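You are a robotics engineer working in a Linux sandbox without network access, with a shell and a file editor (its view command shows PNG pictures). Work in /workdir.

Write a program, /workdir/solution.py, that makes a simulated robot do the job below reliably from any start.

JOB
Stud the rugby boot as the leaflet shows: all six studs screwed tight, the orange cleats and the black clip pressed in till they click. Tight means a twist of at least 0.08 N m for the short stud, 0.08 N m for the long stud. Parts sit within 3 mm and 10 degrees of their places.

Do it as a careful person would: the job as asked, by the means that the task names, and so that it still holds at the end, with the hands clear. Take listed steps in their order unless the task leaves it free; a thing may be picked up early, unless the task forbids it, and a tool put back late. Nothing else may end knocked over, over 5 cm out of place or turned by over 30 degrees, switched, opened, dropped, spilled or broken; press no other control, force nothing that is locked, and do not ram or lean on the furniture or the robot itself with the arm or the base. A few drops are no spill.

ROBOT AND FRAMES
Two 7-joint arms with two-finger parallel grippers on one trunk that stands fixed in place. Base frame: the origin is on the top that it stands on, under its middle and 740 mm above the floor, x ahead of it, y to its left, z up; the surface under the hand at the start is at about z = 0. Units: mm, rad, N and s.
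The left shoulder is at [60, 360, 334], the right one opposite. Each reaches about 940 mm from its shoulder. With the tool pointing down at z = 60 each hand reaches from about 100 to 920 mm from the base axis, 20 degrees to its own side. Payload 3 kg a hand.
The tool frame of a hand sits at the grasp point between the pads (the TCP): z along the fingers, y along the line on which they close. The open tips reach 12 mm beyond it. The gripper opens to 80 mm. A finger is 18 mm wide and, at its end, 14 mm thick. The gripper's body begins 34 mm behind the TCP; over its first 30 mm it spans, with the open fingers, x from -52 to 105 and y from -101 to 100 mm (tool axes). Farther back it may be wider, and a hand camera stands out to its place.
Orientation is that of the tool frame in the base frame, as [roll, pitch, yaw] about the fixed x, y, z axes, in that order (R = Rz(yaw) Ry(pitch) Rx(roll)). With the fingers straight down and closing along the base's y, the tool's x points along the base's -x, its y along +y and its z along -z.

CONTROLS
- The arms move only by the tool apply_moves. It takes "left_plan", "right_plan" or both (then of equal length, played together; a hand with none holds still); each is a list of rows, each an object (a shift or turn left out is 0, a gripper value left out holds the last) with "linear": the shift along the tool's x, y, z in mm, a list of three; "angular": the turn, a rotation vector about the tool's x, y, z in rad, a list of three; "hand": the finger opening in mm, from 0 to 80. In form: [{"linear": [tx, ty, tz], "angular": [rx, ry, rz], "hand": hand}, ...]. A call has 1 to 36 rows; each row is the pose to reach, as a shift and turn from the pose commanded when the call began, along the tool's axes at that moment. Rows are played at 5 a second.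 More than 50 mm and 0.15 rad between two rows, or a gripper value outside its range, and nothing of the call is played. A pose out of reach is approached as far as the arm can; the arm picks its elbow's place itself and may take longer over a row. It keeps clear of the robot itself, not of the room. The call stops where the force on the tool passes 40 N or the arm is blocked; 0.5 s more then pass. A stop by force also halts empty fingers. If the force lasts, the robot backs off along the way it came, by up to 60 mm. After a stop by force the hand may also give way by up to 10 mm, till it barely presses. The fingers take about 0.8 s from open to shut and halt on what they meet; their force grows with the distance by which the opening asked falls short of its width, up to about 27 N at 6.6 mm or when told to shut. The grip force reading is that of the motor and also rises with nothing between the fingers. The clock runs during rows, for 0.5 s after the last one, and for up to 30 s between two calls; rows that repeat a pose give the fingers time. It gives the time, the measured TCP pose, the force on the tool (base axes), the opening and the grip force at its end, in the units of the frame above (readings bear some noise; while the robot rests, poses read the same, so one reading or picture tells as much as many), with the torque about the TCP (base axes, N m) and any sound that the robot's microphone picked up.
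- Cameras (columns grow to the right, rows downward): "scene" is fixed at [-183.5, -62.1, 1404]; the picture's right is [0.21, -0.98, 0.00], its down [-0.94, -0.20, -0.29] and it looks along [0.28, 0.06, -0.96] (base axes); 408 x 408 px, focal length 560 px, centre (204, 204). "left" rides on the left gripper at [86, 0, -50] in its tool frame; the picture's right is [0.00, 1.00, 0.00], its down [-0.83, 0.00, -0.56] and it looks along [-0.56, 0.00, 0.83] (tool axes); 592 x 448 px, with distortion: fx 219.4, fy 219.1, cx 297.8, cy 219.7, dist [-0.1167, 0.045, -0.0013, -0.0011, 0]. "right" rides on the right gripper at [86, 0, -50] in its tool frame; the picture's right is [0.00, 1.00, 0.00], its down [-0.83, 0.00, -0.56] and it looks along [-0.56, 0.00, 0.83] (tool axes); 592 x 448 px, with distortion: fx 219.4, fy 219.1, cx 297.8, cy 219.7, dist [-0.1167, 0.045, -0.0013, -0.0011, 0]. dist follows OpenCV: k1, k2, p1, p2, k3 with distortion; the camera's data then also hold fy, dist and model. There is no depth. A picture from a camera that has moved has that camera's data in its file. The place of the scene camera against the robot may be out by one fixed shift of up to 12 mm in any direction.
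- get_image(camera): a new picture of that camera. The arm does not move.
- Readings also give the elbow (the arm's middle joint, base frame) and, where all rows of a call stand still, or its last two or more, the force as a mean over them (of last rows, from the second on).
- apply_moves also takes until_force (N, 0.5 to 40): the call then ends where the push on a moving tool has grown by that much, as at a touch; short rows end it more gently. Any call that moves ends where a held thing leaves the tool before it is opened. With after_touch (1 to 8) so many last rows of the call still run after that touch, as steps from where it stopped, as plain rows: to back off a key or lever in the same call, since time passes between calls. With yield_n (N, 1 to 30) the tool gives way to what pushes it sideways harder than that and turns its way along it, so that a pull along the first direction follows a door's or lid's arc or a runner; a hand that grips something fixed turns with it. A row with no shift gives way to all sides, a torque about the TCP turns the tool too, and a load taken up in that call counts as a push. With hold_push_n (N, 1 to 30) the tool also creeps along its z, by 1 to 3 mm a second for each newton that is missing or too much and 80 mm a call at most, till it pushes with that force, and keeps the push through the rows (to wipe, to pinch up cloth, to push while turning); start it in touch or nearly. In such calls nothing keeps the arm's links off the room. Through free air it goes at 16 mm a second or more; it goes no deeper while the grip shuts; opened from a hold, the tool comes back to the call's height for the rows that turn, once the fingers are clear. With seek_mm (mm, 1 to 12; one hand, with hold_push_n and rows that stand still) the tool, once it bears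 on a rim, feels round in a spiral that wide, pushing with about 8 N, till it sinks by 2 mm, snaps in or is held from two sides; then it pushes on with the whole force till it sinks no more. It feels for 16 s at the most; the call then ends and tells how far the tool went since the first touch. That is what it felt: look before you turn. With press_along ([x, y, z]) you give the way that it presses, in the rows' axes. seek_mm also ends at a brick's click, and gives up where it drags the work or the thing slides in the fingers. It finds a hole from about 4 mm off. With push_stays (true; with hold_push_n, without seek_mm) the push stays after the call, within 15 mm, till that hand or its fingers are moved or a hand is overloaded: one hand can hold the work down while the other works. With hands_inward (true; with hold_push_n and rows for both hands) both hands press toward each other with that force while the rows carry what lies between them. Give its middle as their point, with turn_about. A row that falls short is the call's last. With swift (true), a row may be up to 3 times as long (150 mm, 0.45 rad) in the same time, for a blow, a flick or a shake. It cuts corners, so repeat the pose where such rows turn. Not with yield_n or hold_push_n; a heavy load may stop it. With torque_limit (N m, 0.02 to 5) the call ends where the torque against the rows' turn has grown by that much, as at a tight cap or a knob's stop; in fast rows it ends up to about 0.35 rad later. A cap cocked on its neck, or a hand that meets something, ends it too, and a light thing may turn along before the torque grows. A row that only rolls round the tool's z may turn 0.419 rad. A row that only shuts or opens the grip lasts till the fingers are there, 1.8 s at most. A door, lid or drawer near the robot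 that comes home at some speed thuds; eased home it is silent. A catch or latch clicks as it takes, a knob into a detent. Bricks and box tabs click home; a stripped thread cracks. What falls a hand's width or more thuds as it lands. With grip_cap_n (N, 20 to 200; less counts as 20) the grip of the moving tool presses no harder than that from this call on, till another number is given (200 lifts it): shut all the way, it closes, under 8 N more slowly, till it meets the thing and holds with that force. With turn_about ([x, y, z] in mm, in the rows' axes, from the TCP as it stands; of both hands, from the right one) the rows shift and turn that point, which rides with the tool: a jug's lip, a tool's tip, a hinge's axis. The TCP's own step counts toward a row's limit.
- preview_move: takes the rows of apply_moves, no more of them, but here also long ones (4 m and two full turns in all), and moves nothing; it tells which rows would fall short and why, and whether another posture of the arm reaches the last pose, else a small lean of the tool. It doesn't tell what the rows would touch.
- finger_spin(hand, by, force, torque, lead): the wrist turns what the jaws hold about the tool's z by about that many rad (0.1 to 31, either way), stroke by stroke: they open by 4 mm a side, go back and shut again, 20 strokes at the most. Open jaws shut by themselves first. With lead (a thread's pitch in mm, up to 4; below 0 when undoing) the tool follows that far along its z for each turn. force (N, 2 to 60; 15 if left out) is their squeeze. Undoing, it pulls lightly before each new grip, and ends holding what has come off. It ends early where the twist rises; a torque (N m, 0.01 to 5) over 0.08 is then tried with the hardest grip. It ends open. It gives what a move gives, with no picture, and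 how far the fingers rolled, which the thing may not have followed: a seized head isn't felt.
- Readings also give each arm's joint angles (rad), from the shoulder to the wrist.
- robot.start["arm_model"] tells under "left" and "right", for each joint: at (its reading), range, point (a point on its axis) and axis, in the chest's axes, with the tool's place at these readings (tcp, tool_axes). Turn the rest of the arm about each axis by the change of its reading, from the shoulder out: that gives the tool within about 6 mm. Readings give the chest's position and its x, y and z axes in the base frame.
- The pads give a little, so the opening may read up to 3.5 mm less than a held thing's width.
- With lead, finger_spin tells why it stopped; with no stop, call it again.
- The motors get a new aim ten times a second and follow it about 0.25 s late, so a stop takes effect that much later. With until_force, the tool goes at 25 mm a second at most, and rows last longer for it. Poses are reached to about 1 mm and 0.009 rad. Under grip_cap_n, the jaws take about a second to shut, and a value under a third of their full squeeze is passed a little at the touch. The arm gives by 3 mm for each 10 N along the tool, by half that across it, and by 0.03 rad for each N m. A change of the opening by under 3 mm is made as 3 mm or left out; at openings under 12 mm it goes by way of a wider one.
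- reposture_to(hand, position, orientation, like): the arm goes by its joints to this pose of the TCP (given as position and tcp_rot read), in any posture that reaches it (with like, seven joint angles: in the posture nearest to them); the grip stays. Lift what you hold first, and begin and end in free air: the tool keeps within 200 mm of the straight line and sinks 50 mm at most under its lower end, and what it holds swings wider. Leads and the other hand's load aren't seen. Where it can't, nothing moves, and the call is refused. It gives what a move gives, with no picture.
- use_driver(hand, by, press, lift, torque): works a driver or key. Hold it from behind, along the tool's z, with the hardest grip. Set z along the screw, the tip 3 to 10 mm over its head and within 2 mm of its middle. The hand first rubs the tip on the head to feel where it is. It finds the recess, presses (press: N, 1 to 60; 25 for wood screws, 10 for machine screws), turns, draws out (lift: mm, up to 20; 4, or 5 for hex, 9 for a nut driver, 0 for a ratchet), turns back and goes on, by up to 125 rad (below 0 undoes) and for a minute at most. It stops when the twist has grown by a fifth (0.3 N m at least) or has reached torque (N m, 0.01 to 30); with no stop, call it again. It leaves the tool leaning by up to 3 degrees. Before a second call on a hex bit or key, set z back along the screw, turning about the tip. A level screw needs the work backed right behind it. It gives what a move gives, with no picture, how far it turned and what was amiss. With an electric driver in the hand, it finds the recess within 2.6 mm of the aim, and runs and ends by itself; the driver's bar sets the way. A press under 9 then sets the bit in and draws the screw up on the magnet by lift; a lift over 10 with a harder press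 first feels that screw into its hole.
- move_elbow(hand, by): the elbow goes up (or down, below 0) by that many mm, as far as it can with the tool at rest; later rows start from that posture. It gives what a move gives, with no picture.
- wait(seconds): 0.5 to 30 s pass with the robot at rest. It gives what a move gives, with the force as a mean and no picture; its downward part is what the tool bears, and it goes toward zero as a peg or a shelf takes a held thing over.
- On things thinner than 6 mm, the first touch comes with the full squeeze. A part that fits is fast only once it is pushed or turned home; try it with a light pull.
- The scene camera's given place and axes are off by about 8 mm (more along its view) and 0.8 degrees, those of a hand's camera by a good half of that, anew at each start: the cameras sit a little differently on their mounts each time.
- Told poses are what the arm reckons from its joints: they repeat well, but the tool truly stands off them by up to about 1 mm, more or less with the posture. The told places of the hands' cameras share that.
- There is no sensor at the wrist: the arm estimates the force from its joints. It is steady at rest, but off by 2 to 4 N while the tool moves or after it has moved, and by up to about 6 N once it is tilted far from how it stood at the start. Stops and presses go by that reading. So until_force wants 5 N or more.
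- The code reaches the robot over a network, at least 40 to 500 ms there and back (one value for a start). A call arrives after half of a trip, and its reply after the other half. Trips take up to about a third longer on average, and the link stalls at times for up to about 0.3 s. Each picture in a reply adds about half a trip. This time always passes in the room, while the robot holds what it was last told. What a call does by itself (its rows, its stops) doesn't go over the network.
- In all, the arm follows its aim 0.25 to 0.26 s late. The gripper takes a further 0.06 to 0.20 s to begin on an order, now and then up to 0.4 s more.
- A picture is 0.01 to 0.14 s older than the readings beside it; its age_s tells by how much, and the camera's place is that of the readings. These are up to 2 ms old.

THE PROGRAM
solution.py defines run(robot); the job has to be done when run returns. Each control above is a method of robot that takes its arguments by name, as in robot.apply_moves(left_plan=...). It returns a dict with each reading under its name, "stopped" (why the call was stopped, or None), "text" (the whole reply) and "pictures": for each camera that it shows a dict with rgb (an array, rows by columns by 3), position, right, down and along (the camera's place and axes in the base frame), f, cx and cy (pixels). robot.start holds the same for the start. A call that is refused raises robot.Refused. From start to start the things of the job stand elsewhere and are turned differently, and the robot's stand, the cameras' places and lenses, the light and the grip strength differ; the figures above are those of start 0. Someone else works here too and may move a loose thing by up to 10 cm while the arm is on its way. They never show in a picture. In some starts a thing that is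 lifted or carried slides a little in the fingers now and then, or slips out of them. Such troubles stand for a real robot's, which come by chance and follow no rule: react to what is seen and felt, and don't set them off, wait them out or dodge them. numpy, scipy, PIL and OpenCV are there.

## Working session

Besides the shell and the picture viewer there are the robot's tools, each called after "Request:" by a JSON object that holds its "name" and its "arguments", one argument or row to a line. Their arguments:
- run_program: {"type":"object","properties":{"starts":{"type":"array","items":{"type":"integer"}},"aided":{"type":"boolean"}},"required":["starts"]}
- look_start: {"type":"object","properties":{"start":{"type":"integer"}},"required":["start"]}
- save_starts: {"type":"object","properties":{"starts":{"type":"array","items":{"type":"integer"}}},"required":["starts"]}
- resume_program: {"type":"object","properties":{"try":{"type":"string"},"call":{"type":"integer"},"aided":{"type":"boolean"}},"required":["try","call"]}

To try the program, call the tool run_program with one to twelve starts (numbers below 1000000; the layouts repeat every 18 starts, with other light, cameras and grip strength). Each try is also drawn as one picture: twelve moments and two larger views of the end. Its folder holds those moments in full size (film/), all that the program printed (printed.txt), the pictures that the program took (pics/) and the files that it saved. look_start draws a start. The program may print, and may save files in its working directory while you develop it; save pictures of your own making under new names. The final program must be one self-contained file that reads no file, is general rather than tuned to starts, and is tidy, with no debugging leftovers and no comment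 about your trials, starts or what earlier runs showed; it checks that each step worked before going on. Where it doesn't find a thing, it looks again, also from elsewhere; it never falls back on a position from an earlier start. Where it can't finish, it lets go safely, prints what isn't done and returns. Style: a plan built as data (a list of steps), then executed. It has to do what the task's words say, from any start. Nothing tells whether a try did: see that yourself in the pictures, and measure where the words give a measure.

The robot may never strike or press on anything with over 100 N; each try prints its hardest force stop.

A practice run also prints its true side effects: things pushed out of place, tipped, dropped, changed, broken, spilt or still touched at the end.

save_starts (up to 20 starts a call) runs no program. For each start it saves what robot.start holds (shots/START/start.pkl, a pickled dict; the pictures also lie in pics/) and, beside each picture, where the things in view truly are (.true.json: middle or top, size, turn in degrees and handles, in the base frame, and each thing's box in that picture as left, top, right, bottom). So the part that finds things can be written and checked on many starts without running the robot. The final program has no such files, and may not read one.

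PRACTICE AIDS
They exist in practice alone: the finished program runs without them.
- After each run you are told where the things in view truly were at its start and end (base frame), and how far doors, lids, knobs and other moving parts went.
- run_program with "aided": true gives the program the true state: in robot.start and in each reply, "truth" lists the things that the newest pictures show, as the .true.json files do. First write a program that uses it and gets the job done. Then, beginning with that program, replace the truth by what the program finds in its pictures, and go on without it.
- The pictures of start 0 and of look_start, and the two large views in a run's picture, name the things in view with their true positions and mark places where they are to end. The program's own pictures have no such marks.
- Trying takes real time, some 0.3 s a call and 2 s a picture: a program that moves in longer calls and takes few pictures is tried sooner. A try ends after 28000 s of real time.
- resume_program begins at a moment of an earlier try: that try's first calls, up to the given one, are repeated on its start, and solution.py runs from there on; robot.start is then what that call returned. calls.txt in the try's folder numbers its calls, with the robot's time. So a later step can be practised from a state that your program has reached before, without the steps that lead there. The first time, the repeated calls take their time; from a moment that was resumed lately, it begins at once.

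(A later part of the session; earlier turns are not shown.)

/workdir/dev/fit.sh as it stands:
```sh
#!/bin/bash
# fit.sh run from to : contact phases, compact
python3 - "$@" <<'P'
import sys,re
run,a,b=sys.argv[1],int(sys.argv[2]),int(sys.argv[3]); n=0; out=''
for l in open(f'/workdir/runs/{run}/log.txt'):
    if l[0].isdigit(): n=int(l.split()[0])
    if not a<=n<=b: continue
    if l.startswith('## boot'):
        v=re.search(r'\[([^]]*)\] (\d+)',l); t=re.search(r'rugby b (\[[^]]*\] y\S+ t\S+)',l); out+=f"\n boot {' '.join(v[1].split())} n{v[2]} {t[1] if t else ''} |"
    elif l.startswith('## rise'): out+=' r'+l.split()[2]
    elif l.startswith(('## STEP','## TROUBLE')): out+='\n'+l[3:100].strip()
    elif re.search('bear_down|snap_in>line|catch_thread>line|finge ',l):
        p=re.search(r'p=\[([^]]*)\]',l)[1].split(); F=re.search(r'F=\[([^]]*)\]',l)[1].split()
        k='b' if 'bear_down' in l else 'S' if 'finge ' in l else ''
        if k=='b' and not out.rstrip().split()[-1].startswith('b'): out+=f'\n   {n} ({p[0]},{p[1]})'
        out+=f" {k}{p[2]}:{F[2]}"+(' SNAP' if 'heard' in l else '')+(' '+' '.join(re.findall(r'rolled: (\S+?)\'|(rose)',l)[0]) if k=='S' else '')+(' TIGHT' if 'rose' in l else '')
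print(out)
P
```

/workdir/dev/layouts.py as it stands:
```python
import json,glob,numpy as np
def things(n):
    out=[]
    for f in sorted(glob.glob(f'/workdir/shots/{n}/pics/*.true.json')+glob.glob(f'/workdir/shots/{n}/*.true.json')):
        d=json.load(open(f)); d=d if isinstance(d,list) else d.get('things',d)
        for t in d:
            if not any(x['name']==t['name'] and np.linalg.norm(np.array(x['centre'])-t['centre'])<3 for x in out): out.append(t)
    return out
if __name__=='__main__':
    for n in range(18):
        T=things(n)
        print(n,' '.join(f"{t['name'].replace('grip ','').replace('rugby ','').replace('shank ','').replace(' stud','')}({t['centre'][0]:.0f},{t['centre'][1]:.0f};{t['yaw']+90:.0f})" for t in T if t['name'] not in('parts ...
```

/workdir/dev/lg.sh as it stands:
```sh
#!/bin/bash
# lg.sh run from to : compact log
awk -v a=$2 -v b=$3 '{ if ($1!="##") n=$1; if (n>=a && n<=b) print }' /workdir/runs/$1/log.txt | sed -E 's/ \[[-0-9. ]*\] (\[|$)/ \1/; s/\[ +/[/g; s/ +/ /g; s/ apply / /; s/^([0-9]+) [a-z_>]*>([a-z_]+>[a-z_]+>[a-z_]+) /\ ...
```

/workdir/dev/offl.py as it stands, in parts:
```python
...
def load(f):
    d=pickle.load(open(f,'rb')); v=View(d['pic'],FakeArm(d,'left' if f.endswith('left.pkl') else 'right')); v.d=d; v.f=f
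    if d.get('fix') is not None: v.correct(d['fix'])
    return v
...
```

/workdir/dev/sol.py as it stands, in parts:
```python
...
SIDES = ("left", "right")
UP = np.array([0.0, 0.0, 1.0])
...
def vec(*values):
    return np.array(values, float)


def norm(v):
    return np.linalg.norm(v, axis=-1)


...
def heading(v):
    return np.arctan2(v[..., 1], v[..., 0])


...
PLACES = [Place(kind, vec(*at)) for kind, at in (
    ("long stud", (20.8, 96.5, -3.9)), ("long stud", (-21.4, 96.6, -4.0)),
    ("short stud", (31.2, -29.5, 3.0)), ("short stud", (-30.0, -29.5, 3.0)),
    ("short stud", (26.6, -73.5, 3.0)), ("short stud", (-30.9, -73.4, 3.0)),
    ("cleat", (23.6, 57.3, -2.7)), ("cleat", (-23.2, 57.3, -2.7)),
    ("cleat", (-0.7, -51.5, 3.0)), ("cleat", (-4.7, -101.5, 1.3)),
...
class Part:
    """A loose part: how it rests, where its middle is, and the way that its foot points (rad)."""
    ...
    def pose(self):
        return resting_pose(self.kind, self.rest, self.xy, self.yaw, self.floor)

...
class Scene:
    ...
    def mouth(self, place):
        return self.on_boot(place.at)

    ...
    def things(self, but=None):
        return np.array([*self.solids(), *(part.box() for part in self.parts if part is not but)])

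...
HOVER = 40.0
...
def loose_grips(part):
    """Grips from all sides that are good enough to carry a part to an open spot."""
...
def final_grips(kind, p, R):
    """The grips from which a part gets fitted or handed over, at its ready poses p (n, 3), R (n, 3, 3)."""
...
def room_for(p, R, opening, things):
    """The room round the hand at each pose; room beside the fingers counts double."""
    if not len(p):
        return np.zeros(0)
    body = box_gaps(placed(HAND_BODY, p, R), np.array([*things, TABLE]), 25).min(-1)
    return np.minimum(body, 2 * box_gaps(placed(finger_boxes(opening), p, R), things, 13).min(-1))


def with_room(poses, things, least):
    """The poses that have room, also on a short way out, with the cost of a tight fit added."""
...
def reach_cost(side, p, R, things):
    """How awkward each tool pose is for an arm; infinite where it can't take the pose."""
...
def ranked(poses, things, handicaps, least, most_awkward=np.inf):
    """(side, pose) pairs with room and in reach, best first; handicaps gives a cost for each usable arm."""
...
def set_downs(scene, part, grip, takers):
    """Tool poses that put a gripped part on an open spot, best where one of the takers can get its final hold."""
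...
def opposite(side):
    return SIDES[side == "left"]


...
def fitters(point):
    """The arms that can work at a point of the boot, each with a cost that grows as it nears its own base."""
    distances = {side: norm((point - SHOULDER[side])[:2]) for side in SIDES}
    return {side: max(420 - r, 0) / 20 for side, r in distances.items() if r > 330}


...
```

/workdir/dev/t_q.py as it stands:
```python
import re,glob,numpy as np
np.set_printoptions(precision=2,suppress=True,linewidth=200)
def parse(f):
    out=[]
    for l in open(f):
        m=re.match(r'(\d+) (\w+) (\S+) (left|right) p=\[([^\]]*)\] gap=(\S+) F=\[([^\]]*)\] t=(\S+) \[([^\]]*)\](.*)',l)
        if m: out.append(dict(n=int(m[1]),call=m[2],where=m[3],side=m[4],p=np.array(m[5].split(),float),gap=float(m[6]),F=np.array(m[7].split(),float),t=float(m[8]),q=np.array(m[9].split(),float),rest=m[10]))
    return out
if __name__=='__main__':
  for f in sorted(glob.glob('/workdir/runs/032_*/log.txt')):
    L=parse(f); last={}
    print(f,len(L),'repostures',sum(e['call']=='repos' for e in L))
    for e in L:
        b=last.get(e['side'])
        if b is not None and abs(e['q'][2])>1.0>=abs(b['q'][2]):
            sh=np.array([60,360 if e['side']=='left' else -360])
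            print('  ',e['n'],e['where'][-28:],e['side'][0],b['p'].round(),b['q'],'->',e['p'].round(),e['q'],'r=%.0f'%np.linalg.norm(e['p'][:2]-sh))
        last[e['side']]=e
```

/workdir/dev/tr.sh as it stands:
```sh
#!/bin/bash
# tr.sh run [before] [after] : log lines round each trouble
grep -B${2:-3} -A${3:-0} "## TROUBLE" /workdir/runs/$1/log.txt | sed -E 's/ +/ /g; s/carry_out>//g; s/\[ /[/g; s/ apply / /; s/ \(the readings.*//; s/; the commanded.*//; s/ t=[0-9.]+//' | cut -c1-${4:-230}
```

```bash
cd /workdir/dev; cat > t_y.py <<'E'
exec(open('/workdir/dev/offl.py').read())
def scene_of(f):
    d=pickle.load(open('/workdir/runs/'+f,'rb')); s=d['scene']
    return Scene(**{**s,'parts':[Part(**p) for p in s['parts']],'fitted':[PLACES[k] for k in s['fitted']]})
E
ls ../runs/033_start15/*.state; cat > t_z.py <<'E'
exec(open('/workdir/dev/t_y.py').read())
S=scene_of('033_start15/state_0376.state')
print(S.boot,S.leaflet[0],[ (p.kind,p.xy.round()) for p in S.parts]); print([ (b[3].round(),b[4].round()) for b in S.flats])
place=PLACES[7]; sides=fitters(S.mouth(place)); print(S.mouth(place),sides)
takers={opposite(s):c for s,c in sides.items()}
part=[p for p in S.parts if p.kind=='cleat' and norm(p.xy-(323,-157))<15][0]
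for xy in ((374.7,-149.3),(374,-224)):
    part.xy=vec(*xy); part.yaw=np.radians(-80); part.rest='lying'
    g=final_grips('cleat',*(v[None] for v in part.pose())); th=S.things(part)
    print(g.p,g.R.round(2),room_for(g.p,g.R,g.opening,th))
    w=with_room(g,th,6); print(len(w))
    for side in SIDES:
        print(side,reach_cost(side,g.p,g.R,th),reach_cost(side,g.p+HOVER*UP,g.R,th))
    grips=ranked(loose_grips(part),th,{'left':0.0},4); side,grip=next(grips)
    sp=list(islice(ranked(set_downs(S,part,grip,takers),th,{'left':0.0},4),8))
    for s,d in sp: print(s,d.p.round(),d.cost.round(1),np.degrees(heading(d.R[:,0])).round())
    P=set_downs(S,part,grip,takers); P=P[np.argsort(P.cost)][:12]
    for k in range(12): print(P.p[k].round(),P.cost[k].round(1),np.degrees(heading(P.R[k,:,0])).round(),[reach_cost(s,P.p[k:k+1],P.R[k:k+1],th) for s in SIDES])
E
python3 t_z.py
```

```text
../runs/033_start15/state_0000.state
../runs/033_start15/state_0067.state
../runs/033_start15/state_0274.state
../runs/033_start15/state_0376.state
../runs/033_start15/state_2710.state
[248.39   2.05 122.88   0.12   0.03 -10.87] [422.     0.37   0.  ] [('cleat', array([ 141., -137.])), ('cleat', array([143., -81.])), ('cleat', array([ 311., -356.])), ('long stud', array([158.,   7.])), ('long stud', array([389., 111.])), ('cleat', array([ 323., -156.])), ('clip', array([355.,  28.])), ('short stud', array([272., 150.]))]
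[(array([265., 235.,   8.]), array([67., 42.,  8.])), (array([ 266., -240.,    8.]), array([66., 45.,  8.])), (array([ 445., -427.,    2.]), array([134.,  63.,   2.]))]
[231.54  61.53 120.25] {'left': np.float64(3.7873712392111116), 'right': 0.0}
[[ 377.58 -165.62   15.84]] [[[ 0.17 -0.98  0.02]
  [-0.98 -0.17 -0.09]
  [ 0.09  0.   -1.  ]]] [-25.66]
0
left [0.2] [0.21]
right [0.07] [0.78]
left [ 374. -150.   16.] 23.8 -170.0
left [ 374. -175.   16.] 24.1 -170.0
left [ 374. -200.   16.] 24.2 170.0
left [ 374. -200.   16.] 24.2 -170.0
left [ 374. -225.   16.] 24.3 -170.0
left [ 374. -225.   16.] 24.4 170.0
left [ 374. -175.   16.] 24.8 170.0
left [ 374. -250.   16.] 24.5 -170.0
[ 375. -174.   16.] 0.9 90.0 [array([0.19]), array([2.98])]
[ 375. -199.   16.] 1.1 90.0 [array([0.19]), array([4.49])]
[ 375. -224.   16.] 1.4 90.0 [array([0.57]), array([5.51])]
[ 375. -249.   16.] 2.2 90.0 [array([1.21]), array([6.31])]
[ 375. -199.   16.] 2.9 110.0 [array([0.18]), array([4.53])]
[ 375. -199.   16.] 3.3 70.0 [array([0.2]), array([3.78])]
[ 375. -224.   16.] 3.5 70.0 [array([0.59]), array([4.53])]
[ 375. -224.   16.] 3.9 110.0 [array([0.57]), array([5.31])]
[ 375. -249.   16.] 4.4 70.0 [array([1.22]), array([5.48])]
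[ 375. -249.   16.] 4.7 110.0 [array([1.2]), array([5.94])]
[375. 176.  16.] 6.0 90.0 [array([2.69]), array([0.23])]
[375. 201.  16.] 6.9 90.0 [array([3.87]), array([0.24])]
[[ 376.88 -240.32   15.84]] [[[ 0.17 -0.98  0.02]
  [-0.98 -0.17 -0.09]
  [ 0.09  0.   -1.  ]]] [-24.8]
0
left [1.06] [1.07]
right [1.36] [4.91]
left [ 374. -200.   16.] 24.1 170.0
left [ 374. -200.   16.] 24.1 -170.0
left [ 374. -225.   16.] 23.8 -170.0
left [ 374. -175.   16.] 24.2 -170.0
left [ 374. -225.   16.] 23.9 170.0
left [ 374. -150.   16.] 24.3 -170.0
left [ 374. -175.   16.] 25.0 170.0
left [ 374. -250.   16.] 24.0 -170.0
[ 375. -199.   16.] 0.9 90.0 [array([0.19]), array([4.49])]
[ 375. -224.   16.] 0.9 90.0 [array([0.57]), array([5.51])]
[ 375. -174.   16.] 1.1 90.0 [array([0.19]), array([2.98])]
[ 375. -249.   16.] 1.7 90.0 [array([1.21]), array([6.31])]
[ 375. -199.   16.] 2.8 110.0 [array([0.18]), array([4.53])]
[ 375. -224.   16.] 3.1 70.0 [array([0.59]), array([4.53])]
[ 375. -199.   16.] 3.2 70.0 [array([0.2]), array([3.78])]
[ 375. -224.   16.] 3.4 110.0 [array([0.57]), array([5.31])]
[ 375. -249.   16.] 3.9 70.0 [array([1.22]), array([5.48])]
[ 375. -249.   16.] 4.2 110.0 [array([1.2]), array([5.94])]
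[375. 176.  16.] 6.5 90.0 [array([2.69]), array([0.23])]
[ 374. -249.   16.] 6.7 130.0 [array([1.2]), array([4.45])]
```

```bash
cd /workdir/dev; ./tr.sh 033_start7 14 12 190; echo; ./tr.sh 033_start2 16 3 190; echo; ./tr.sh 033_start4 12 6 220 | tail -22
```

```text
## match 1 cleat lying [314.1 225.3] y-33 f12 s2.76 l0.67 
320 relocate>go>grip>line right p=[234.2 261.1 98.7] gap=38.4 F=[-0.4 -0.4 2.7] [0.76 0.71 0.59 1.81 -0.54 0.78 -1.13] 
## preview 321 right [304.43 224.96 29.8 ] right hand would fall short: row 12, 13, 14, 15, 16, 17, 18, 19, 20, 21, 22, 23, 24, 25, 26 (row 12: the arm would meet the other arm; short by 6.0
## preview 322 right [304.43 224.96 29.8 ] right hand would fall short: row 12, 13, 14, 15, 16, 17, 18, 19, 20, 21, 22, 23, 24, 25, 26 (row 12: the arm would meet the other arm; short by 6.0
## preview 323 right [304.43 224.96 29.8 ] right hand would fall short: row 12, 13, 14, 15, 16, 17, 18, 19, 20, 21, 22, 23, 24, 25, 26 (row 12: the arm would meet the other arm; short by 7.0
325 relocate>go>retire>reach right p=[522.4 -249.9 293.6] gap=38.4 F=[-1.2 0.9 -1.1] [-0.04 -0.18 0.26 2.37 0.06 0.94 -1.03] 
326 relocate>go>retire>reach right p=[432.3 -474.3 340.4] gap=38.4 F=[-0.4 1.5 -0.3] [-0.32 -0.5 0.02 2.55 0.01 1.09 -0.76] 
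## preview 327 right [304.43 224.96 29.8 ] right hand would fall short: row 22, 23, 24, 25, 26, 27, 28 (row 22: the arm would meet the other arm; short by 12.0 mm and 0.017 rad; another post
## preview 328 right [304.43 224.96 29.8 ] right hand would fall short: row 22, 23, 24, 25, 26, 27, 28 (row 22: the arm would meet the other arm; short by 12.0 mm and 0.017 rad; another post
## preview 329 right [304.43 224.96 29.8 ] right hand would fall short: row 22, 23, 24, 25, 26, 27, 28, 29 (row 22: the arm would meet the other arm; short by 30.0 mm and 0.035 rad; another 
330 relocate>go>grip>line right p=[432.7 -474. 340.2] gap=69.4 F=[-0.1 1.4 -0.5] [-0.32 -0.49 0.02 2.54 0.01 1.09 -0.76] 
## preview 331 right [302.1 241.9 29.8] right hand would fall short: row 23, 24, 25, 26, 27, 28, 29 (row 23: the arm would meet the other arm; short by 16.0 mm and 0.017 rad; another posture
## preview 332 right [302.1 241.9 29.8] right hand would fall short: row 23, 24, 25, 26, 27, 28, 29 (row 23: the arm would meet the other arm; short by 16.0 mm and 0.017 rad; another posture
## preview 333 right [302.1 241.9 29.8] right hand would fall short: row 23, 24, 25, 26, 27, 28, 29, 30 (row 23: the arm would meet the other arm; short by 32.0 mm and 0.035 rad; another pos
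## TROUBLE no hand has room to grip the cleat at [314. 225.]
334 inspect>go>grip>line right p=[432.8 -474. 340.2] gap=80.0 F=[-0.3 1.6 -0.6] [-0.32 -0.49 0.02 2.54 0.01 1.09 -0.76] 
336 fetch>inspect>go>reach right p=[484.9 -239.4 87.2] gap=80.0 F=[-1.8 -0.8 0.9] [-0.11 0.22 0.35 2.58 -0.22 0.36 0.83] 
337 fetch>inspect>look>line right p=[484.8 -239.5 87.2] gap=80.0 F=[-1.8 -0.5 0.3] [-0.12 0.22 0.35 2.58 -0.21 0.36 0.82] 
## match 1 cleat lying [402.8 -205.9] y167 f0 s2.93 l0.55 
340 go>use>retire>reach right p=[432.4 -473.9 340.3] gap=80.0 F=[-1. 0.3 0. ] [-0.36 -0.5 0.06 2.54 0.03 1.09 -0.78] 
342 insert>fetch>go>reach left p=[437.7 -139.1 81.1] gap=19.5 F=[-0.2 -0.5 1. ] [0.45 0.68 0.49 1.86 -0.37 0.75 0.89] 
343 insert>fetch>go>reach left p=[385.7 -202.1 54.8] gap=19.5 F=[0.1 -0.4 1.9] [0.61 0.8 0.46 1.73 -0.39 0.78 1.03] 
344 pick>confirm>look>line left p=[385.9 -201.8 54.9] gap=19.5 F=[0.2 -0.4 1.9] [0.61 0.79 0.46 1.74 -0.39 0.77 1.03] 
## match 1 cleat lying [404.8 -206.3] y170 f0 s1.93 l1.93 
346 insert>fetch>pick>line left p=[388.2 -203. 35.6] gap=19.5 F=[-0.9 -0.4 0.9] [0.64 0.83 0.44 1.72 -0.39 0.74 1.08] 
347 fetch>pick>settle>line left p=[388.1 -203.3 18.1] gap=19.5 F=[-0.1 -1.1 1.9] [0.63 0.88 0.44 1.7 -0.43 0.73 1.1 ] 
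348 fetch>pick>settle>line left p=[388.7 -202.8 19.2] gap=19.5 F=[-0.4 -1.7 0.8] [0.62 0.88 0.45 1.7 -0.42 0.73 1.1 ] 

152 screw_in>tighten>line left p=[326.1 -78.8 151.5] gap=24.8 F=[-0.4 -1.9 -0.6] [-0.14 0.47 1.15 2.32 -0.65 0.72 -3.28] 
153 finge screw_in>tighten>spin left p=[321.2 -77.8 157.1] gap=0.0 F=[0.9 -0.4 1.5] [0.14 0.27 0.87 2.35 -0.33 0.64 -1.88] ['fingers rolled: 2.443', 'strokes: 2', 'stopped: the grip shut on 
154 screw_in>leave>line left p=[321.2 -77.8 157.1] gap=0.0 F=[0.9 -0.4 1.6] [0.14 0.27 0.87 2.35 -0.33 0.64 -1.88] 
155 screw_in>leave>grip>line left p=[321.1 -77.8 157. ] gap=27.0 F=[1.3 -0.7 0.1] [0.14 0.27 0.87 2.35 -0.33 0.64 -1.88] 
156 screw_in>leave>line left p=[320.8 -77.6 206.7] gap=27.0 F=[0.1 -0.8 0. ] [0.05 0.12 0.98 2.34 -0.13 0.73 -2.02] 
158 look_at_place>measure_boot>travel>reach left p=[326.4 -124.5 196.1] gap=27.0 F=[2. -0.5 0. ] [0.38 0.26 0.7 2.19 -0.24 0.77 -0.33] 
159 look_at_place>measure_boot>look>line left p=[326.1 -124.9 196. ] gap=27.0 F=[1.8 -1.3 -0.4] [0.38 0.26 0.7 2.19 -0.24 0.77 -0.34] 
## boot [347.45 -52.21 123.28 -0.07 0.69 -12.96] 6 
162 look_at_place>reseat>travel>reach left p=[262.9 -99.9 179.7] gap=27.0 F=[0.8 -1.5 1. ] [0.37 0.14 0.78 2.38 -0.17 0.66 -0.42] 
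163 leave>look_at_place>reseat>line left p=[262.2 -100. 119.3] gap=27.0 F=[-0.2 -2.3 -0.2] [0.45 0.31 0.67 2.38 -0.38 0.55 -0.28] 
164 leave>look_at_place>reseat>line left p=[284.9 -100.2 121.1] gap=26.6 F=[-2.8 -1.3 2.3] [0.43 0.33 0.65 2.35 -0.38 0.56 -0.32] 
165 leave>look_at_place>reseat>line left p=[261.8 -99.8 119.8] gap=27.0 F=[0.9 -1.9 -0.8] [0.45 0.31 0.67 2.38 -0.37 0.55 -0.28] 
166 leave>look_at_place>reseat>line left p=[262. -99.8 180.1] gap=27.0 F=[-0.7 -1.7 -0.9] [0.37 0.14 0.78 2.38 -0.16 0.67 -0.43] 
168 look_at_place>measure_boot>travel>reach left p=[323.2 -121.9 196. ] gap=27.0 F=[0.2 -1.5 -0.6] [0.36 0.25 0.72 2.2 -0.24 0.77 -0.47] 
169 look_at_place>measure_boot>look>line left p=[322.9 -121.8 196.2] gap=27.0 F=[0.2 -1.5 -0.5] [0.36 0.25 0.72 2.2 -0.24 0.77 -0.47] 
## boot [349.35 -52.7 123.88 0.06 1.31 -7.12] 6 
## TROUBLE the short stud is not tight after 23 rad
171 screw_in>return_to_stud>grip>line left p=[322.8 -121.8 196.1] gap=30.0 F=[0.2 -1.5 -0.5] [0.36 0.25 0.72 2.2 -0.24 0.77 -0.47] 
173 look_at_place>measure_boot>travel>reach left p=[313.6 -125.3 197.5] gap=30.0 F=[0.7 -1.8 -1.8] [0.38 0.24 0.72 2.21 -0.23 0.76 -0.39] 
174 look_at_place>measure_boot>look>line left p=[313.6 -125.2 197.4] gap=30.0 F=[0.9 -1.8 -1.8] [0.38 0.24 0.72 2.21 -0.23 0.76 -0.39] 
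--
306 fetch>inspect>go>reach left p=[224.3 -115.4 147.1] gap=79.6 F=[-0.8 -0.8 0.9] [0.4 0.26 0.81 2.38 -0.34 0.6 -0.88] 
307 fetch>inspect>look>line left p=[224.1 -116.1 146.9] gap=79.6 F=[-0.2 -1.2 1.4] [0.4 0.26 0.81 2.38 -0.34 0.61 -0.88] 
## match 1 cleat lying [283.8 -55.5] y132 f0 s2.46 l0.55 
310 go>use>retire>reach left p=[446.2 443.7 332.2] gap=79.6 F=[1.8 -2.2 -0.8] [-0.44 -0.48 0.21 2.54 0.11 1.07 -0.87] 
311 go>use>retire>reach left p=[432.1 474.6 340.6] gap=79.6 F=[1.8 -2.9 -1.1] [-0.48 -0.5 0.17 2.54 0.09 1.1 -0.83] 
312 relocate>go>grip>line right p=[431.8 -474.1 340.5] gap=68.5 F=[-1.1 2.6 0. ] [-0.05 -0.51 -0.22 2.54 -0.12 1.1 -0.65] 
314 free_up>relocate>go>reach right p=[253.9 -53.3 80.3] gap=68.5 F=[-1.7 1. 0. ] [0.64 0.34 0.65 2.53 -1.07 1.17 -0.25] 
315 free_up>relocate>go>reach right p=[253.5 -53.1 55.2] gap=68.5 F=[0. 0.5 -1.7] [0.66 0.43 0.61 2.5 -1.13 1.18 -0.19] 
316 pick>confirm>look>line right p=[253.4 -53.2 55.3] gap=68.5 F=[0.1 0.3 -1.8] [0.66 0.43 0.61 2.5 -1.13 1.18 -0.19] 
## match 1 cleat lying [283.8 -55.1] y131 f0 s2.39 l2.37 
318 free_up>relocate>pick>line right p=[258.9 -57.7 36.3] gap=68.5 F=[-0.9 1.4 -0.5] [0.67 0.49 0.58 2.49 -1.19 1.17 -0.15] 
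319 relocate>pick>settle>line right p=[262.9 -61.5 20.7] gap=68.5 F=[-0.8 1. 0.9] [0.67 0.53 0.55 2.48 -1.23 1.16 -0.12] 
320 relocate>pick>settle>line right p=[264.6 -61.1 20.1] gap=68.5 F=[-1.2 0.7 0.9] [0.67 0.53 0.55 2.48 -1.24 1.15 -0.13] 
321 relocate>pick>settle>line right p=[263.5 -61.2 20.2] gap=68.5 F=[-1.4 1.1 0.6] [0.67 0.53 0.55 2.48 -1.23 1.15 -0.12] 
322 free_up>relocate>pick>line right p=[264.6 -60.9 17.5] gap=68.5 F=[-1.6 0.9 0.8] [0.67 0.54 0.54 2.47 -1.24 1.15 -0.12] 
323 relocate>pick>grip>line right p=[264. -61.7 17.5] gap=0.0 F=[-1.2 1.7 0. ] [0.67 0.54 0.54 2.47 -1.24 1.15 -0.12] 
## TROUBLE the right hand is empty
324 relocate>pick>grip>line right p=[264. -61.7 17.5] gap=68.2 F=[-1.3 1.7 -0.1] [0.67 0.54 0.54 2.47 -1.24 1.15 -0.12] 
325 free_up>relocate>pick>line right p=[253.4 -52.4 55.8] gap=68.2 F=[-0.5 2. -1.2] [0.66 0.42 0.61 2.51 -1.13 1.16 -0.19] 
326 inspect>go>grip>line right p=[253.5 -52.5 55.5] gap=80.0 F=[-0.8 2.1 -1.2] [0.66 0.42 0.61 2.5 -1.13 1.17 -0.19] 

215 screw_in>return_to_stud>travel>reach left p=[315.8 -79.4 176.5] gap=29.9 F=[2.6 0.6 -0.3] [0.36 0.16 0.68 2.36 -0.17 0.66 -0.52] 
216 screw_in>return_to_stud>settle>line left p=[315.7 -79.8 142.2] gap=29.9 F=[0.7 -0.3 0.9] [0.39 0.25 0.63 2.36 -0.27 0.59 -0.44] 
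--
344 free_up>relocate>go>reach left p=[463.7 -38.6 53.3] gap=38.9 F=[-0.9 0. 0.5] [0.07 0.7 0.69 2.06 -0.65 0.67 -1.97] 
345 pick>confirm>look>line left p=[464.1 -38.4 53.4] gap=38.9 F=[-0.9 0. 0.4] [0.07 0.7 0.69 2.06 -0.65 0.67 -1.97] 
## match 1 cleat lying [448.3 -37.7] y-53 f0 s2.10 l2.10 
347 free_up>relocate>pick>line left p=[456.2 -37.1 33.8] gap=38.9 F=[1.3 -0.4 2.3] [0.09 0.73 0.66 2.07 -0.69 0.63 -1.94] 
348 relocate>pick>settle>line left p=[450.7 -37.2 18.8] gap=38.9 F=[0.8 -0.4 0.4] [0.11 0.76 0.63 2.07 -0.71 0.61 -1.92] 
349 relocate>pick>settle>line left p=[450.7 -37.7 17.7] gap=38.9 F=[1.7 -0.8 1.3] [0.11 0.76 0.63 2.07 -0.71 0.59 -1.92] 
350 relocate>pick>settle>line left p=[450.2 -36.6 18.9] gap=38.9 F=[1. -0.2 1.9] [0.11 0.76 0.63 2.07 -0.71 0.61 -1.92] 
351 relocate>pick>settle>line left p=[450.4 -37.5 17.6] gap=38.9 F=[1.2 -0.2 1.6] [0.11 0.76 0.63 2.08 -0.72 0.59 -1.9 ] 
352 free_up>relocate>pick>line left p=[449. -37.5 15.2] gap=38.9 F=[1.4 0.1 1.3] [0.12 0.76 0.62 2.08 -0.72 0.59 -1.9 ] 
353 relocate>pick>grip>line left p=[449. -37.5 15.1] gap=22.9 F=[1.4 0.2 1.3] [0.12 0.76 0.62 2.08 -0.72 0.59 -1.9 ] 
354 free_up>relocate>pick>line left p=[463.2 -37.1 52.5] gap=22.9 F=[0.3 -0.4 -0.6] [0.06 0.7 0.69 2.07 -0.65 0.65 -1.96] 
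356 free_up>relocate>go>reach left p=[383.7 -43.5 199.7] gap=0.0 F=[0.6 0. 0.2] [-0.23 0.26 1.11 2.29 -0.25 0.79 -2.02] ['heard: thud', 'stopped in row 6 (left hand): the held thing left the tool
## TROUBLE the left hand stopped 274 mm short on its way (stopped in row 6 (left hand): the held thing left the tool
357 inspect>go>grip>line left p=[383.8 -43.4 199.6] gap=80.1 F=[0.6 0.1 0.2] [-0.23 0.26 1.11 2.29 -0.25 0.79 -2.02] 
359 fetch>inspect>go>reach left p=[292.9 -266. 67.1] gap=80.1 F=[2.9 0.8 0.6] [0.85 0.92 0.48 1.43 -0.41 1.15 0.25] 
360 fetch>inspect>look>line left p=[293. -265.9 67.3] gap=80.1 F=[2.9 0.8 0.5] [0.85 0.92 0.48 1.44 -0.41 1.15 0.25] 
## match 1 cleat lying [265.5 -201.2] y142 f0 s2.57 l0.50 
362 relocate>go>grip>line left p=[293. -265.9 67.2] gap=38.1 F=[2.9 0.8 0.6] [0.85 0.92 0.48 1.44 -0.41 1.15 0.25] 
364 free_up>relocate>go>reach left p=[270.7 -235.7 165.7] gap=38.1 F=[2.4 -1. -0.6] [0.46 0.85 1. 1.65 -0.76 1.32 -2.22] 
```

```bash
cd /workdir/dev; ./lg.sh 033_start5 252 320 170; ./fit.sh 033_start5 300 400 | head -40
```

```text
254 use>retire>reach R p=[431.4 -474.3 340.7] gap=25.0 F=[-0.3 -0.8 -0.2] t=631.9 
255 go>grip>line L p=[429.1 474.7 340.7] gap=79.5 F=[-0.1 -1. -0.9] t=633.7 
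257 inspect>go>reach L p=[464.9 310.6 67.5] gap=79.5 F=[-0.4 -1.2 -1.2] t=637.0 
258 inspect>look>line L p=[464.8 310.7 67.3] gap=79.5 F=[-0.5 -1.1 -1.2] t=637.8 
## match 1 cleat lying [440.1 247.8] y100 f0 s2.73 l0.69 
260 go>grip>line L p=[464.8 310.7 67.3] gap=33.5 F=[-0.6 -1.1 -1.2] t=640.8 
262 relocate>go>reach L p=[459.9 278.6 122.1] gap=33.5 F=[0.2 -0.2 -1.2] t=645.5 
263 relocate>go>reach L p=[452.5 251.3 53.9] gap=33.5 F=[-0.2 -0.1 -0.2] t=648.9 
264 confirm>look>line L p=[452.7 251.2 53.9] gap=33.5 F=[-0.1 -0.2 -0.2] t=650.5 
## match 1 cleat lying [438.5 247. ] y100 f0 s2.37 l2.34 
266 relocate>pick>line L p=[443.8 249.9 35.6] gap=33.5 F=[-0.4 -1.3 0.3] t=651.6 
267 pick>settle>line L p=[438.2 248.4 19.5] gap=33.5 F=[0.5 -0.5 0.2] t=652.9 
268 pick>settle>line L p=[440.1 247.3 19.2] gap=33.5 F=[-0.6 -0.9 0. ] t=653.7 
269 pick>settle>line L p=[441.3 248. 19.4] gap=33.5 F=[-0.6 -1.1 -0.5] t=654.5 
270 pick>settle>line L p=[440. 247. 19.3] gap=33.5 F=[0.2 -0.8 -0.6] t=655.3 
271 relocate>pick>line L p=[439.1 246.5 16.4] gap=33.5 F=[0.6 -0.6 -0.5] t=656.2 
272 pick>grip>line L p=[439. 246.5 16.3] gap=18.5 F=[0.6 -0.5 -0.6] t=657.4 
273 relocate>pick>line L p=[452.5 248.9 54. ] gap=18.5 F=[-1.2 -0.7 -0.7] t=658.8 
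275 relocate>go>reach L p=[252.4 -75.7 56.1] gap=18.5 F=[0.1 0.1 -0.6] t=663.7 
276 relocate>set_down>line L p=[252.6 -76.1 28.4] gap=18.5 F=[-0.2 0. 0.1] t=664.5 
277 relocate>set_down>line L p=[253. -76. 17.] gap=18.5 F=[-0.4 -0.1 2.4] t=666.2 
278 set_down>grip>line L p=[253.2 -75.9 16.1] gap=31.5 F=[-0.3 -0.3 0.1] t=667.2 
279 relocate>set_down>line L p=[252.4 -75.4 56.7] gap=31.5 F=[0.6 -1. -2.5] t=668.4 
280 go>grip>line L p=[252.5 -75.5 56.5] gap=80.0 F=[0.5 -1. -2.4] t=670.2 
282 inspect>go>reach L p=[190.9 -137.5 86.4] gap=80.0 F=[0.6 -0.3 -0.8] t=671.9 
283 inspect>look>line L p=[191. -137.1 86. ] gap=80.0 F=[0.6 -0.1 -0.9] t=672.7 
## match 1 cleat lying [254.4 -77.1] y103 f0 s2.82 l0.54 
285 go>grip>line L p=[191. -137.1 86.9] gap=19.2 F=[0.5 -0.5 -1.1] t=675.2 
287 fetch>go>reach L p=[251.7 -62.5 55.3] gap=19.2 F=[0.2 -0.4 -1. ] t=677.5 
288 confirm>look>line L p=[251.6 -62.5 55.2] gap=19.2 F=[0.2 -0.4 -1.1] t=678.3 
## match 1 cleat lying [254.4 -78.3] y103 f0 s2.36 l2.36 
290 fetch>pick>line L p=[252.1 -63.4 35. ] gap=19.2 F=[0.8 -0.5 -0.7] t=679.5 
291 pick>settle>line L p=[251.8 -63.1 17.8] gap=19.2 F=[1.5 -0.8 0.1] t=680.8 
292 pick>settle>line L p=[251.4 -62.3 19. ] gap=19.2 F=[1.2 -0.7 -0.5] t=681.6 
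293 pick>settle>line L p=[250. -62.2 19. ] gap=19.2 F=[1.6 -0.6 -0.9] t=682.3 
294 pick>settle>line L p=[250.9 -62. 19.1] gap=19.2 F=[1.4 -0.4 -0.8] t=683.3 
295 fetch>pick>line L p=[250.8 -62.3 16.7] gap=19.2 F=[0.6 -0.4 -0.7] t=684.2 
296 fetch>pick>line L p=[251.7 -67.7 15.2] gap=19.2 F=[0.1 0.2 -0.8] t=685.4 
297 pick>grip>line L p=[252.1 -68.3 15.5] gap=12.5 F=[0.1 0.3 -0.8] t=686.4 
298 fetch>pick>line L p=[251.9 -67.6 55.4] gap=12.5 F=[0.1 -1.3 -0.8] t=687.8 
300 hand_over>travel>reach L p=[390.5 0.1 250.7] gap=12.5 F=[-0.9 -0.1 -1.3] t=690.1 
301 hand_over>settle>line L p=[390.5 0.3 250.4] gap=12.5 F=[-0.7 -0.4 -1.2] t=690.9 
302 hand_over>settle>line L p=[389.8 0. 250. ] gap=12.5 F=[-0.7 0.2 -0.9] t=691.7 
304 hand_over>travel>reach R p=[409.2 -56.9 290.7] gap=25.0 F=[-0.3 0. 1. ] t=694.7 
305 fetch>hand_over>line R p=[400.8 -36.2 271.2] gap=25.0 F=[-0.5 -0.7 -0.5] t=695.5 
306 hand_over>settle>line R p=[394.2 -22.3 259.2] gap=25.0 F=[-1.5 -1.4 -0.3] t=696.9 
307 hand_over>settle>line R p=[394.5 -21.8 259. ] gap=25.0 F=[-1.2 -1.6 -0.5] t=697.7 
308 hand_over>settle>line R p=[394.5 -21.8 259. ] gap=25.0 F=[-1.5 -1.1 -0.7] t=698.4 
309 hand_over>settle>line R p=[393.7 -22.4 258.9] gap=25.0 F=[-1.8 -0.7 -1.9] t=699.2 
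310 hand_over>grip>line R p=[393.7 -22.4 258.8] gap=11.5 F=[-1.8 0. -1.6] t=700.2 
311 hand_over>grip>line L p=[389.8 -0.1 250. ] gap=28.5 F=[-0.8 0. -0.9] t=701.2 
312 fetch>hand_over>line R p=[412.5 -65.2 296.6] gap=11.5 F=[-0.9 -0.1 -1.6] t=702.5 
314 hand_over>retire>reach L p=[428.8 474.2 341.2] gap=28.5 F=[-0.1 -1.2 -1.5] t=705.8 
316 measure_boot>travel>reach R p=[332.6 253.9 191.3] gap=11.0 F=[0. 0.2 -0.4] t=709.5 
317 measure_boot>look>line R p=[332.7 253.7 191.2] gap=11.0 F=[0.3 0.2 -0.6] t=710.2 
## boot [353.42 150.55 123.17 0.13 -0.02 -4.17] 5 
319 insert>settle>line R p=[331.8 208.3 143.4] gap=11.0 F=[-0.4 -0.5 -0.6] t=711.7 
320 insert>settle>line R p=[332.1 209.7 143.3] gap=11.0 F=[-0.4 0.2 -0.9] t=712.5 

 boot 353.42 150.55 123.17 0.13 -0.02 -4.17 n5  |
   323 (333.1,208.3) b137.8:0.3 b137.6:3.8 144.9:0.5
 boot 353.29 150.64 123.23 0.17 -0.03 -4.15 n5  |
   334 (332.7,208.1) b138.1:-0.7 b137.8:1.2 144.5:-0.9
 boot 352.82 150.12 123.11 0.08 -0. -3.02 n5  |
   345 (331.3,210.5) b141.6:7.4 144.8:-0.8
 boot 352.73 150. 123.05 -0.02 0.02 -2.92 n5  |
   355 (329.5,207.2) b137.6:1.7 b137.6:4.8 144.9:-0.7
 boot 352.46 150.15 123.12 0.05 0.01 -2.59 n5  |
   364 (332.,209.4) b141.7:7.4 145.:-0.7
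 boot 352.46 149.89 123.08 0.04 -0.01 -2.65 n5  |
   371 (332.,207.) b138.2:0.8 b137.9:3.1 144.7:-0.4
 boot 352.68 149.78 123.26 0.15 0.01 -2.64 n5  |
   382 (330.8,207.9) b137.9:3.3 b137.8:5.8 144.9:-0.1
 boot 352.34 150.16 123.06 0.02 0.01 -2.82 n5  |
   391 (330.9,205.6) b141.6:7.5 144.6:-1.1
 boot 352.63 150.22 123.09 0.06 -0.01 -2.52 n5  |
```

```bash
cd /workdir/dev; ./fit.sh 033_start5 391 560 | grep -v boot; ./lg.sh 033_start5 455 545 150 | grep -E "hand_over|pick>grip|match|TROUBLE"; for s in 0 7 1 6 2 4 8 3 11 12; do echo "== $s"; ./fit.sh 033_start$s 0 999 | sed -n '/press in cleat/,$p' | grep -v "boot\|STEP"; grep -E "hand_over>grip>line" ../runs/033_start$s/log.txt | sed -E 's/.*(left|right) p=.*(gap=[0-9.]+).*/\1 \2/' | tr '\n' ' '; done
```

```text
## match 1 cleat lying [319.6 -20.1] y35 f0 s2.65 l0.70 
## match 1 cleat lying [317.6 -18.5] y29 f0 s2.03 l2.03 
483 pick>grip>line L p=[318. -20.1 17.8] gap=18.5 F=[0.7 0.4 -0.2] t=877.6 
## match 1 cleat lying [223.9 -31.4] y-15 f0 s2.68 l0.53 
## match 1 cleat lying [223.9 -31. ] y-15 f0 s1.91 l1.92 
506 pick>grip>line L p=[234.3 -33.2 15.4] gap=12.5 F=[0.9 -0.7 -0.2] t=907.3 
508 hand_over>grip>line R p=[430.6 -474.4 340.1] gap=22.5 F=[0.1 -1.4 -1. ] t=910.0 
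510 hand_over>travel>reach L p=[389. 0. 250.8] gap=12.5 F=[-0.9 1.1 -1.7] t=914.1 
511 hand_over>settle>line L p=[388.9 0. 250.6] gap=12.5 F=[-1. 0.9 -1.7] t=914.9 
512 hand_over>settle>line L p=[390.5 -0.3 250.5] gap=12.5 F=[-0.2 0.7 -1. ] t=915.7 
513 hand_over>settle>line L p=[390.4 -0. 249.4] gap=12.5 F=[-0.1 0.8 -0.5] t=916.5 
514 hand_over>settle>line L p=[390.3 -0.3 250.2] gap=12.5 F=[-0.2 0.4 -0.9] t=917.2 
516 hand_over>travel>reach R p=[409.2 -57.7 290.1] gap=22.5 F=[0.4 -0.3 -0.5] t=920.1 
517 fetch>hand_over>line R p=[400.3 -36.2 270.4] gap=22.5 F=[0. -1.1 0.5] t=920.9 
518 hand_over>settle>line R p=[393.7 -22.2 258.3] gap=22.5 F=[-0.5 -1.4 -0.3] t=922.3 
519 hand_over>settle>line R p=[395.3 -22.7 259.2] gap=22.5 F=[0.4 -1.6 -0.6] t=923.0 
520 hand_over>settle>line R p=[394.1 -22. 259. ] gap=22.5 F=[-0.5 -0.3 -0.5] t=923.8 
521 hand_over>settle>line R p=[394.8 -22.6 259.1] gap=22.5 F=[-0.2 -0.8 -0.1] t=924.6 
522 hand_over>grip>line R p=[394.8 -22.4 259.3] gap=11.5 F=[0.4 -1.3 -0.2] t=925.6 
523 hand_over>grip>line L p=[390.1 -0.2 249.9] gap=28.5 F=[0.1 0.4 -0.6] t=926.5 
524 fetch>hand_over>line R p=[413.4 -64.8 297.4] gap=11.5 F=[-0.3 -0.7 0. ] t=927.9 
526 hand_over>retire>reach L p=[428.3 474.7 341.3] gap=28.5 F=[1. 0.3 -0.7] t=931.2 
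527 repos insert>fetch>hand_over>retire L p=[444.4 407.9 204.8] gap=28.5 F=[-0.6 -0.5 -0.8] t=933.4 
528 repos insert>fetch>hand_over>retire L p=[466.3 409.2 180.1] gap=28.5 F=[-0.9 -0.6 -2.5] t=935.2 
529 repos insert>fetch>hand_over>retire L p=[446.9 465. 240.3] gap=28.5 F=[-0.1 -1.2 -0.8] t=936.8 
530 repos insert>fetch>hand_over>retire L p=[430.2 474.6 340.2] gap=28.5 F=[1.1 0.9 -0.2] t=938.6 
== 0
   416 (232.6,9.3) b136.2:0.9 b135.7:3.4 b135.2:5.6 135.1:7.8 133.8:12.2 SNAP
left gap=25.8 left gap=14.9 right gap=19.4 left gap=25.9 left gap=14.7 right gap=19.4 left gap=22.7 left gap=15.2 right gap=28.2 == 7
TROUBLE no hand has room to grip the cleat at [314. 225.]
   386 (331.,208.2) b137.7:1.5 b136.1:0.4 b135.:0. b134.7:2.3 b134.6:4.6 134.6:6.5 134.5:10.6 134.4:12.8 133.4:13.6 SNAP
right gap=25.6 right gap=14.7 left gap=19.5 right gap=14.7 left gap=19.5 right gap=23.0 right gap=11.5 left gap=28.5 == 1
   389 (281.3,-41.2) b136.3:1.4 b135.1:1.2 b134.8:3.9 134.7:9.2 134.6:12.1 134.5:14.8 133.8:15.9 SNAP
left gap=26.4 left gap=14.9 right gap=19.5 left gap=14.9 right gap=19.1 left gap=22.8 left gap=11.6 right gap=28.4 == 6
   369 (334.1,107.6) b137.6:2.9 b136.5:2.4 b135.5:2.9 b135.4:4.5 135.2:8.6 135.2:10.8 135.1:13.3 135.1:15.9 134.2:18. SNAP
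left gap=25.4 left gap=14.7 right gap=19.4 right gap=26.2 right gap=14.7 left gap=19.4 right gap=22.6 right gap=11.5 left gap=28.5 == 2
TROUBLE the right hand is empty
   396 (330.8,8.4) b136.9:-0.2 b135.8:0.2 b135.1:2.6 134.9:5.7 134.7:9.2 134.4:11.8 133.7:13.9 SNAP
left gap=26.4 left gap=14.5 right gap=19.2 left gap=25.6 left gap=14.7 right gap=18.8 left gap=23.6 left gap=11.4 right gap=28.2 == 4
TROUBLE the left hand stopped 274 mm short on its way (stopped in row 6 (left hand): the held thi
   479 (331.8,8.5) b137.3:1.6 b136.7:4. b134.5:3.1 b133.9:4.6 b133.7:6.3 133.6:11.8 133.5:15.1 132.6:7.4 145.3:-1.
   493 (330.3,7.3) b137.6:2.4 b137.:4. b135.5:3.1 b133.5:5.2 b133.5:8.5 133.3:10.8 132.7:12.7 SNAP
left gap=26.2 left gap=14.7 right gap=18.5 left gap=25.7 left gap=14.7 right gap=19.4 right gap=23.3 right gap=11.7 left gap=28.4 == 8
   374 (280.6,59.4) b136.8:-0.9 b135.9:0.4 b135.8:4.8 135.7:7.2 135.7:10.5 135.6:12.9 134.7:17.9 SNAP
left gap=25.5 left gap=14.8 right gap=19.2 left gap=14.8 right gap=19.2 right gap=23.3 right gap=11.5 left gap=28.5 == 3
   355 (331.5,107.6) b138.2:-0.8 b137.2:-0.4 b136.3:-0.1 b135.2:0.4 b134.4:2.6 134.3:4.7 134.1:7.1 133.7:10.2 133.6:11.5 132.7:13.8 SNAP
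right gap=26.3 right gap=14.8 left gap=19.3 left gap=26.3 left gap=14.8 right gap=19.4 right gap=23.4 right gap=11.7 left gap=28.4 == 11
   370 (331.9,106.3) b138.3:3.7 145.:-0.3
   380 (331.4,104.7) b136.8:2. b136.3:2.6 b134.9:3.5 b134.8:5.8 134.7:9. 134.7:10.7 134.6:12.9 134.6:15.3 133.7:18.1 SNAP
left gap=25.7 left gap=14.9 right gap=19.2 right gap=26.4 right gap=14.9 left gap=19.0 right gap=23.0 right gap=11.5 left gap=27.6 == 12
   315 (332.6,109.9) b138.3:1. b137.4:2.7 134.9:0.4 134.3:1.3 134.2:2.7 134.:7.4 133.6:8.9 133.5:12.1 133.4:14.1 130.9:12.3 130.:11.8 129.8:14.4 129.3:17.9 129.:21.3 145.1:-0.6
   335 (331.6,109.) b137.9:1.7 b136.8:1.7 b135.1:1.3 b134.6:1.3 b134.2:5.1 134.1:7.5 133.9:9.6 133.8:12.2 133.7:14.2 132.5:16.1 SNAP
right gap=25.9 right gap=14.6 left gap=19.2 left gap=26.2 left gap=14.6 right gap=19.1 right gap=23.1 right gap=11.6 left gap=28.2 Traceback (most recent call last):
  File "<stdin>", line 13, in <module>
IndexError: list index out of range
```

```bash
cd /workdir/dev; cat t_q3.py | head -30; ./lg.sh 033_start12 312 332 150; ./lg.sh 033_start4 479 489 200
```

```text
from t_q import *
for f in sorted(glob.glob('/workdir/runs/032_*/log.txt')):
    L=parse(f); print(f[-16:-8]); 
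    i=0; line=''
    while i<len(L):
        if 'snap_in' in L[i]['where']:
            j=i
            while j<len(L) and 'snap_in' in L[j]['where']: j+=1
            S=L[i:j]; bd=[e for e in S if 'bear_down' in e['where']]
            snap=[e for e in S if 'snap' in e['rest'] or 'click' in e['rest']]
            line+=f" {S[0]['side'][0]}{bd[-1]['p'][2]:.1f}/{bd[-1]['F'][2]:.0f}"
            pr=[e for e in S if 'bear_down' not in e['where']]
            if snap: print('   ',line,'SNAP z%.1f F%.0f n%d gap%.1f'%(snap[0]['p'][2],max(e['F'][2] for e in S),len(pr),S[0]['gap'])); line=''
            elif len(pr)>1: line+='(pressed %.1f F%.0f)'%(pr[-2]['p'][2],pr[-2]['F'][2])
            i=j
        else: i+=1
    if line: print('   ',line,'FAIL')
312 insert>settle>line R p=[332.4 109.9 143.8] gap=11.4 F=[1.1 -0.9 1.3] t=788.1 
313 insert>settle>line R p=[332.6 109.2 143. ] gap=11.4 F=[1.4 -2. 0.6] t=789.1 
314 insert>settle>line R p=[332.5 109.7 143.3] gap=11.4 F=[1.9 -2. 1.5] t=790.2 
315 snap_in>bear_down>line R p=[332.6 109.9 138.3] gap=11.4 F=[1.4 -1.8 1. ] t=792.3 
316 snap_in>bear_down>line R p=[332.5 109.8 137.4] gap=11.4 F=[0.2 -3.1 2.7] t=793.7 
317 insert>snap_in>line R p=[332.5 109.3 134.9] gap=11.4 F=[-0.4 -3. 0.4] t=795.0 
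318 insert>snap_in>line R p=[332.2 109.6 134.3] gap=11.4 F=[-0.9 -4.4 1.3] t=796.2 
319 insert>snap_in>line R p=[332.2 109.5 134.2] gap=11.4 F=[-0.7 -2.4 2.7] t=797.5 
320 insert>snap_in>line R p=[332.3 109.5 134. ] gap=11.4 F=[-1.4 -3.5 7.4] t=798.7 
321 insert>snap_in>line R p=[332.6 109.6 133.6] gap=11.4 F=[-1.5 -4.8 8.9] t=800.0 
322 insert>snap_in>line R p=[332.7 109.6 133.5] gap=11.4 F=[-2.5 -6. 12.1] t=801.2 
323 insert>snap_in>line R p=[332.5 109.7 133.4] gap=11.4 F=[-1.3 -6.2 14.1] t=802.5 
324 insert>snap_in>line R p=[332.8 110.2 130.9] gap=11.4 F=[-2.6 -3.1 12.3] t=803.7 
325 insert>snap_in>line R p=[332.2 110.7 130. ] gap=11.4 F=[-2.9 -3.3 11.8] t=805.0 
326 insert>snap_in>line R p=[332.4 110.7 129.8] gap=11.4 F=[-2. -3.4 14.4] t=806.2 
327 insert>snap_in>line R p=[332.5 110.9 129.3] gap=11.4 F=[-3.1 -4.1 17.9] t=807.5 
328 insert>snap_in>line R p=[332.8 111. 129. ] gap=11.4 F=[-4.3 -6. 21.3] t=808.7 
329 insert>snap_in>line R p=[332.1 109.2 145.1] gap=11.4 F=[-0.8 -2.2 -0.6] t=811.0 
331 measure_boot>travel>reach R p=[334.8 154.6 190.6] gap=11.4 F=[2.2 -2.6 -0.5] t=812.6 
332 measure_boot>look>line R p=[334.9 155. 191.1] gap=11.4 F=[1.7 -2.7 -0.3] t=813.7 
## boot [351.94 51.42 123.16 0.1 -0.04 -5.71] 4 
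479 snap_in>bear_down>line R p=[331.8 8.5 137.3] gap=11.7 F=[0. -0.6 1.6] t=1006.0 
480 snap_in>bear_down>line R p=[331.6 8.7 136.7] gap=11.7 F=[0.2 -0.3 4. ] t=1007.2 
481 snap_in>bear_down>line R p=[331.2 9. 134.5] gap=11.7 F=[0.9 0.1 3.1] t=1008.5 
482 snap_in>bear_down>line R p=[331.2 9. 133.9] gap=11.7 F=[-0.2 0.2 4.6] t=1009.7 
483 snap_in>bear_down>line R p=[331.2 9.1 133.7] gap=11.7 F=[-0.3 -0.3 6.3] t=1011.0 
484 insert>snap_in>line R p=[331.4 9.3 133.6] gap=11.7 F=[-2.2 0. 11.8] t=1012.0 
485 insert>snap_in>line R p=[331.4 9.4 133.5] gap=11.7 F=[-3.3 -1.2 15.1] t=1013.1 
486 insert>snap_in>line R p=[331.1 9.3 132.6] gap=11.7 F=[-1. -1.7 7.4] t=1014.3 ['stopped in row 2 (right hand): the force on the tool passed its limit at 40 N (the readings are from']
487 insert>snap_in>line R p=[330.8 9.1 145.3] gap=11.7 F=[0.7 -0.8 -1. ] t=1015.8 
489 measure_boot>travel>reach R p=[335.8 53.6 191.2] gap=11.7 F=[1.2 -0.9 0.3] t=1017.3 
```

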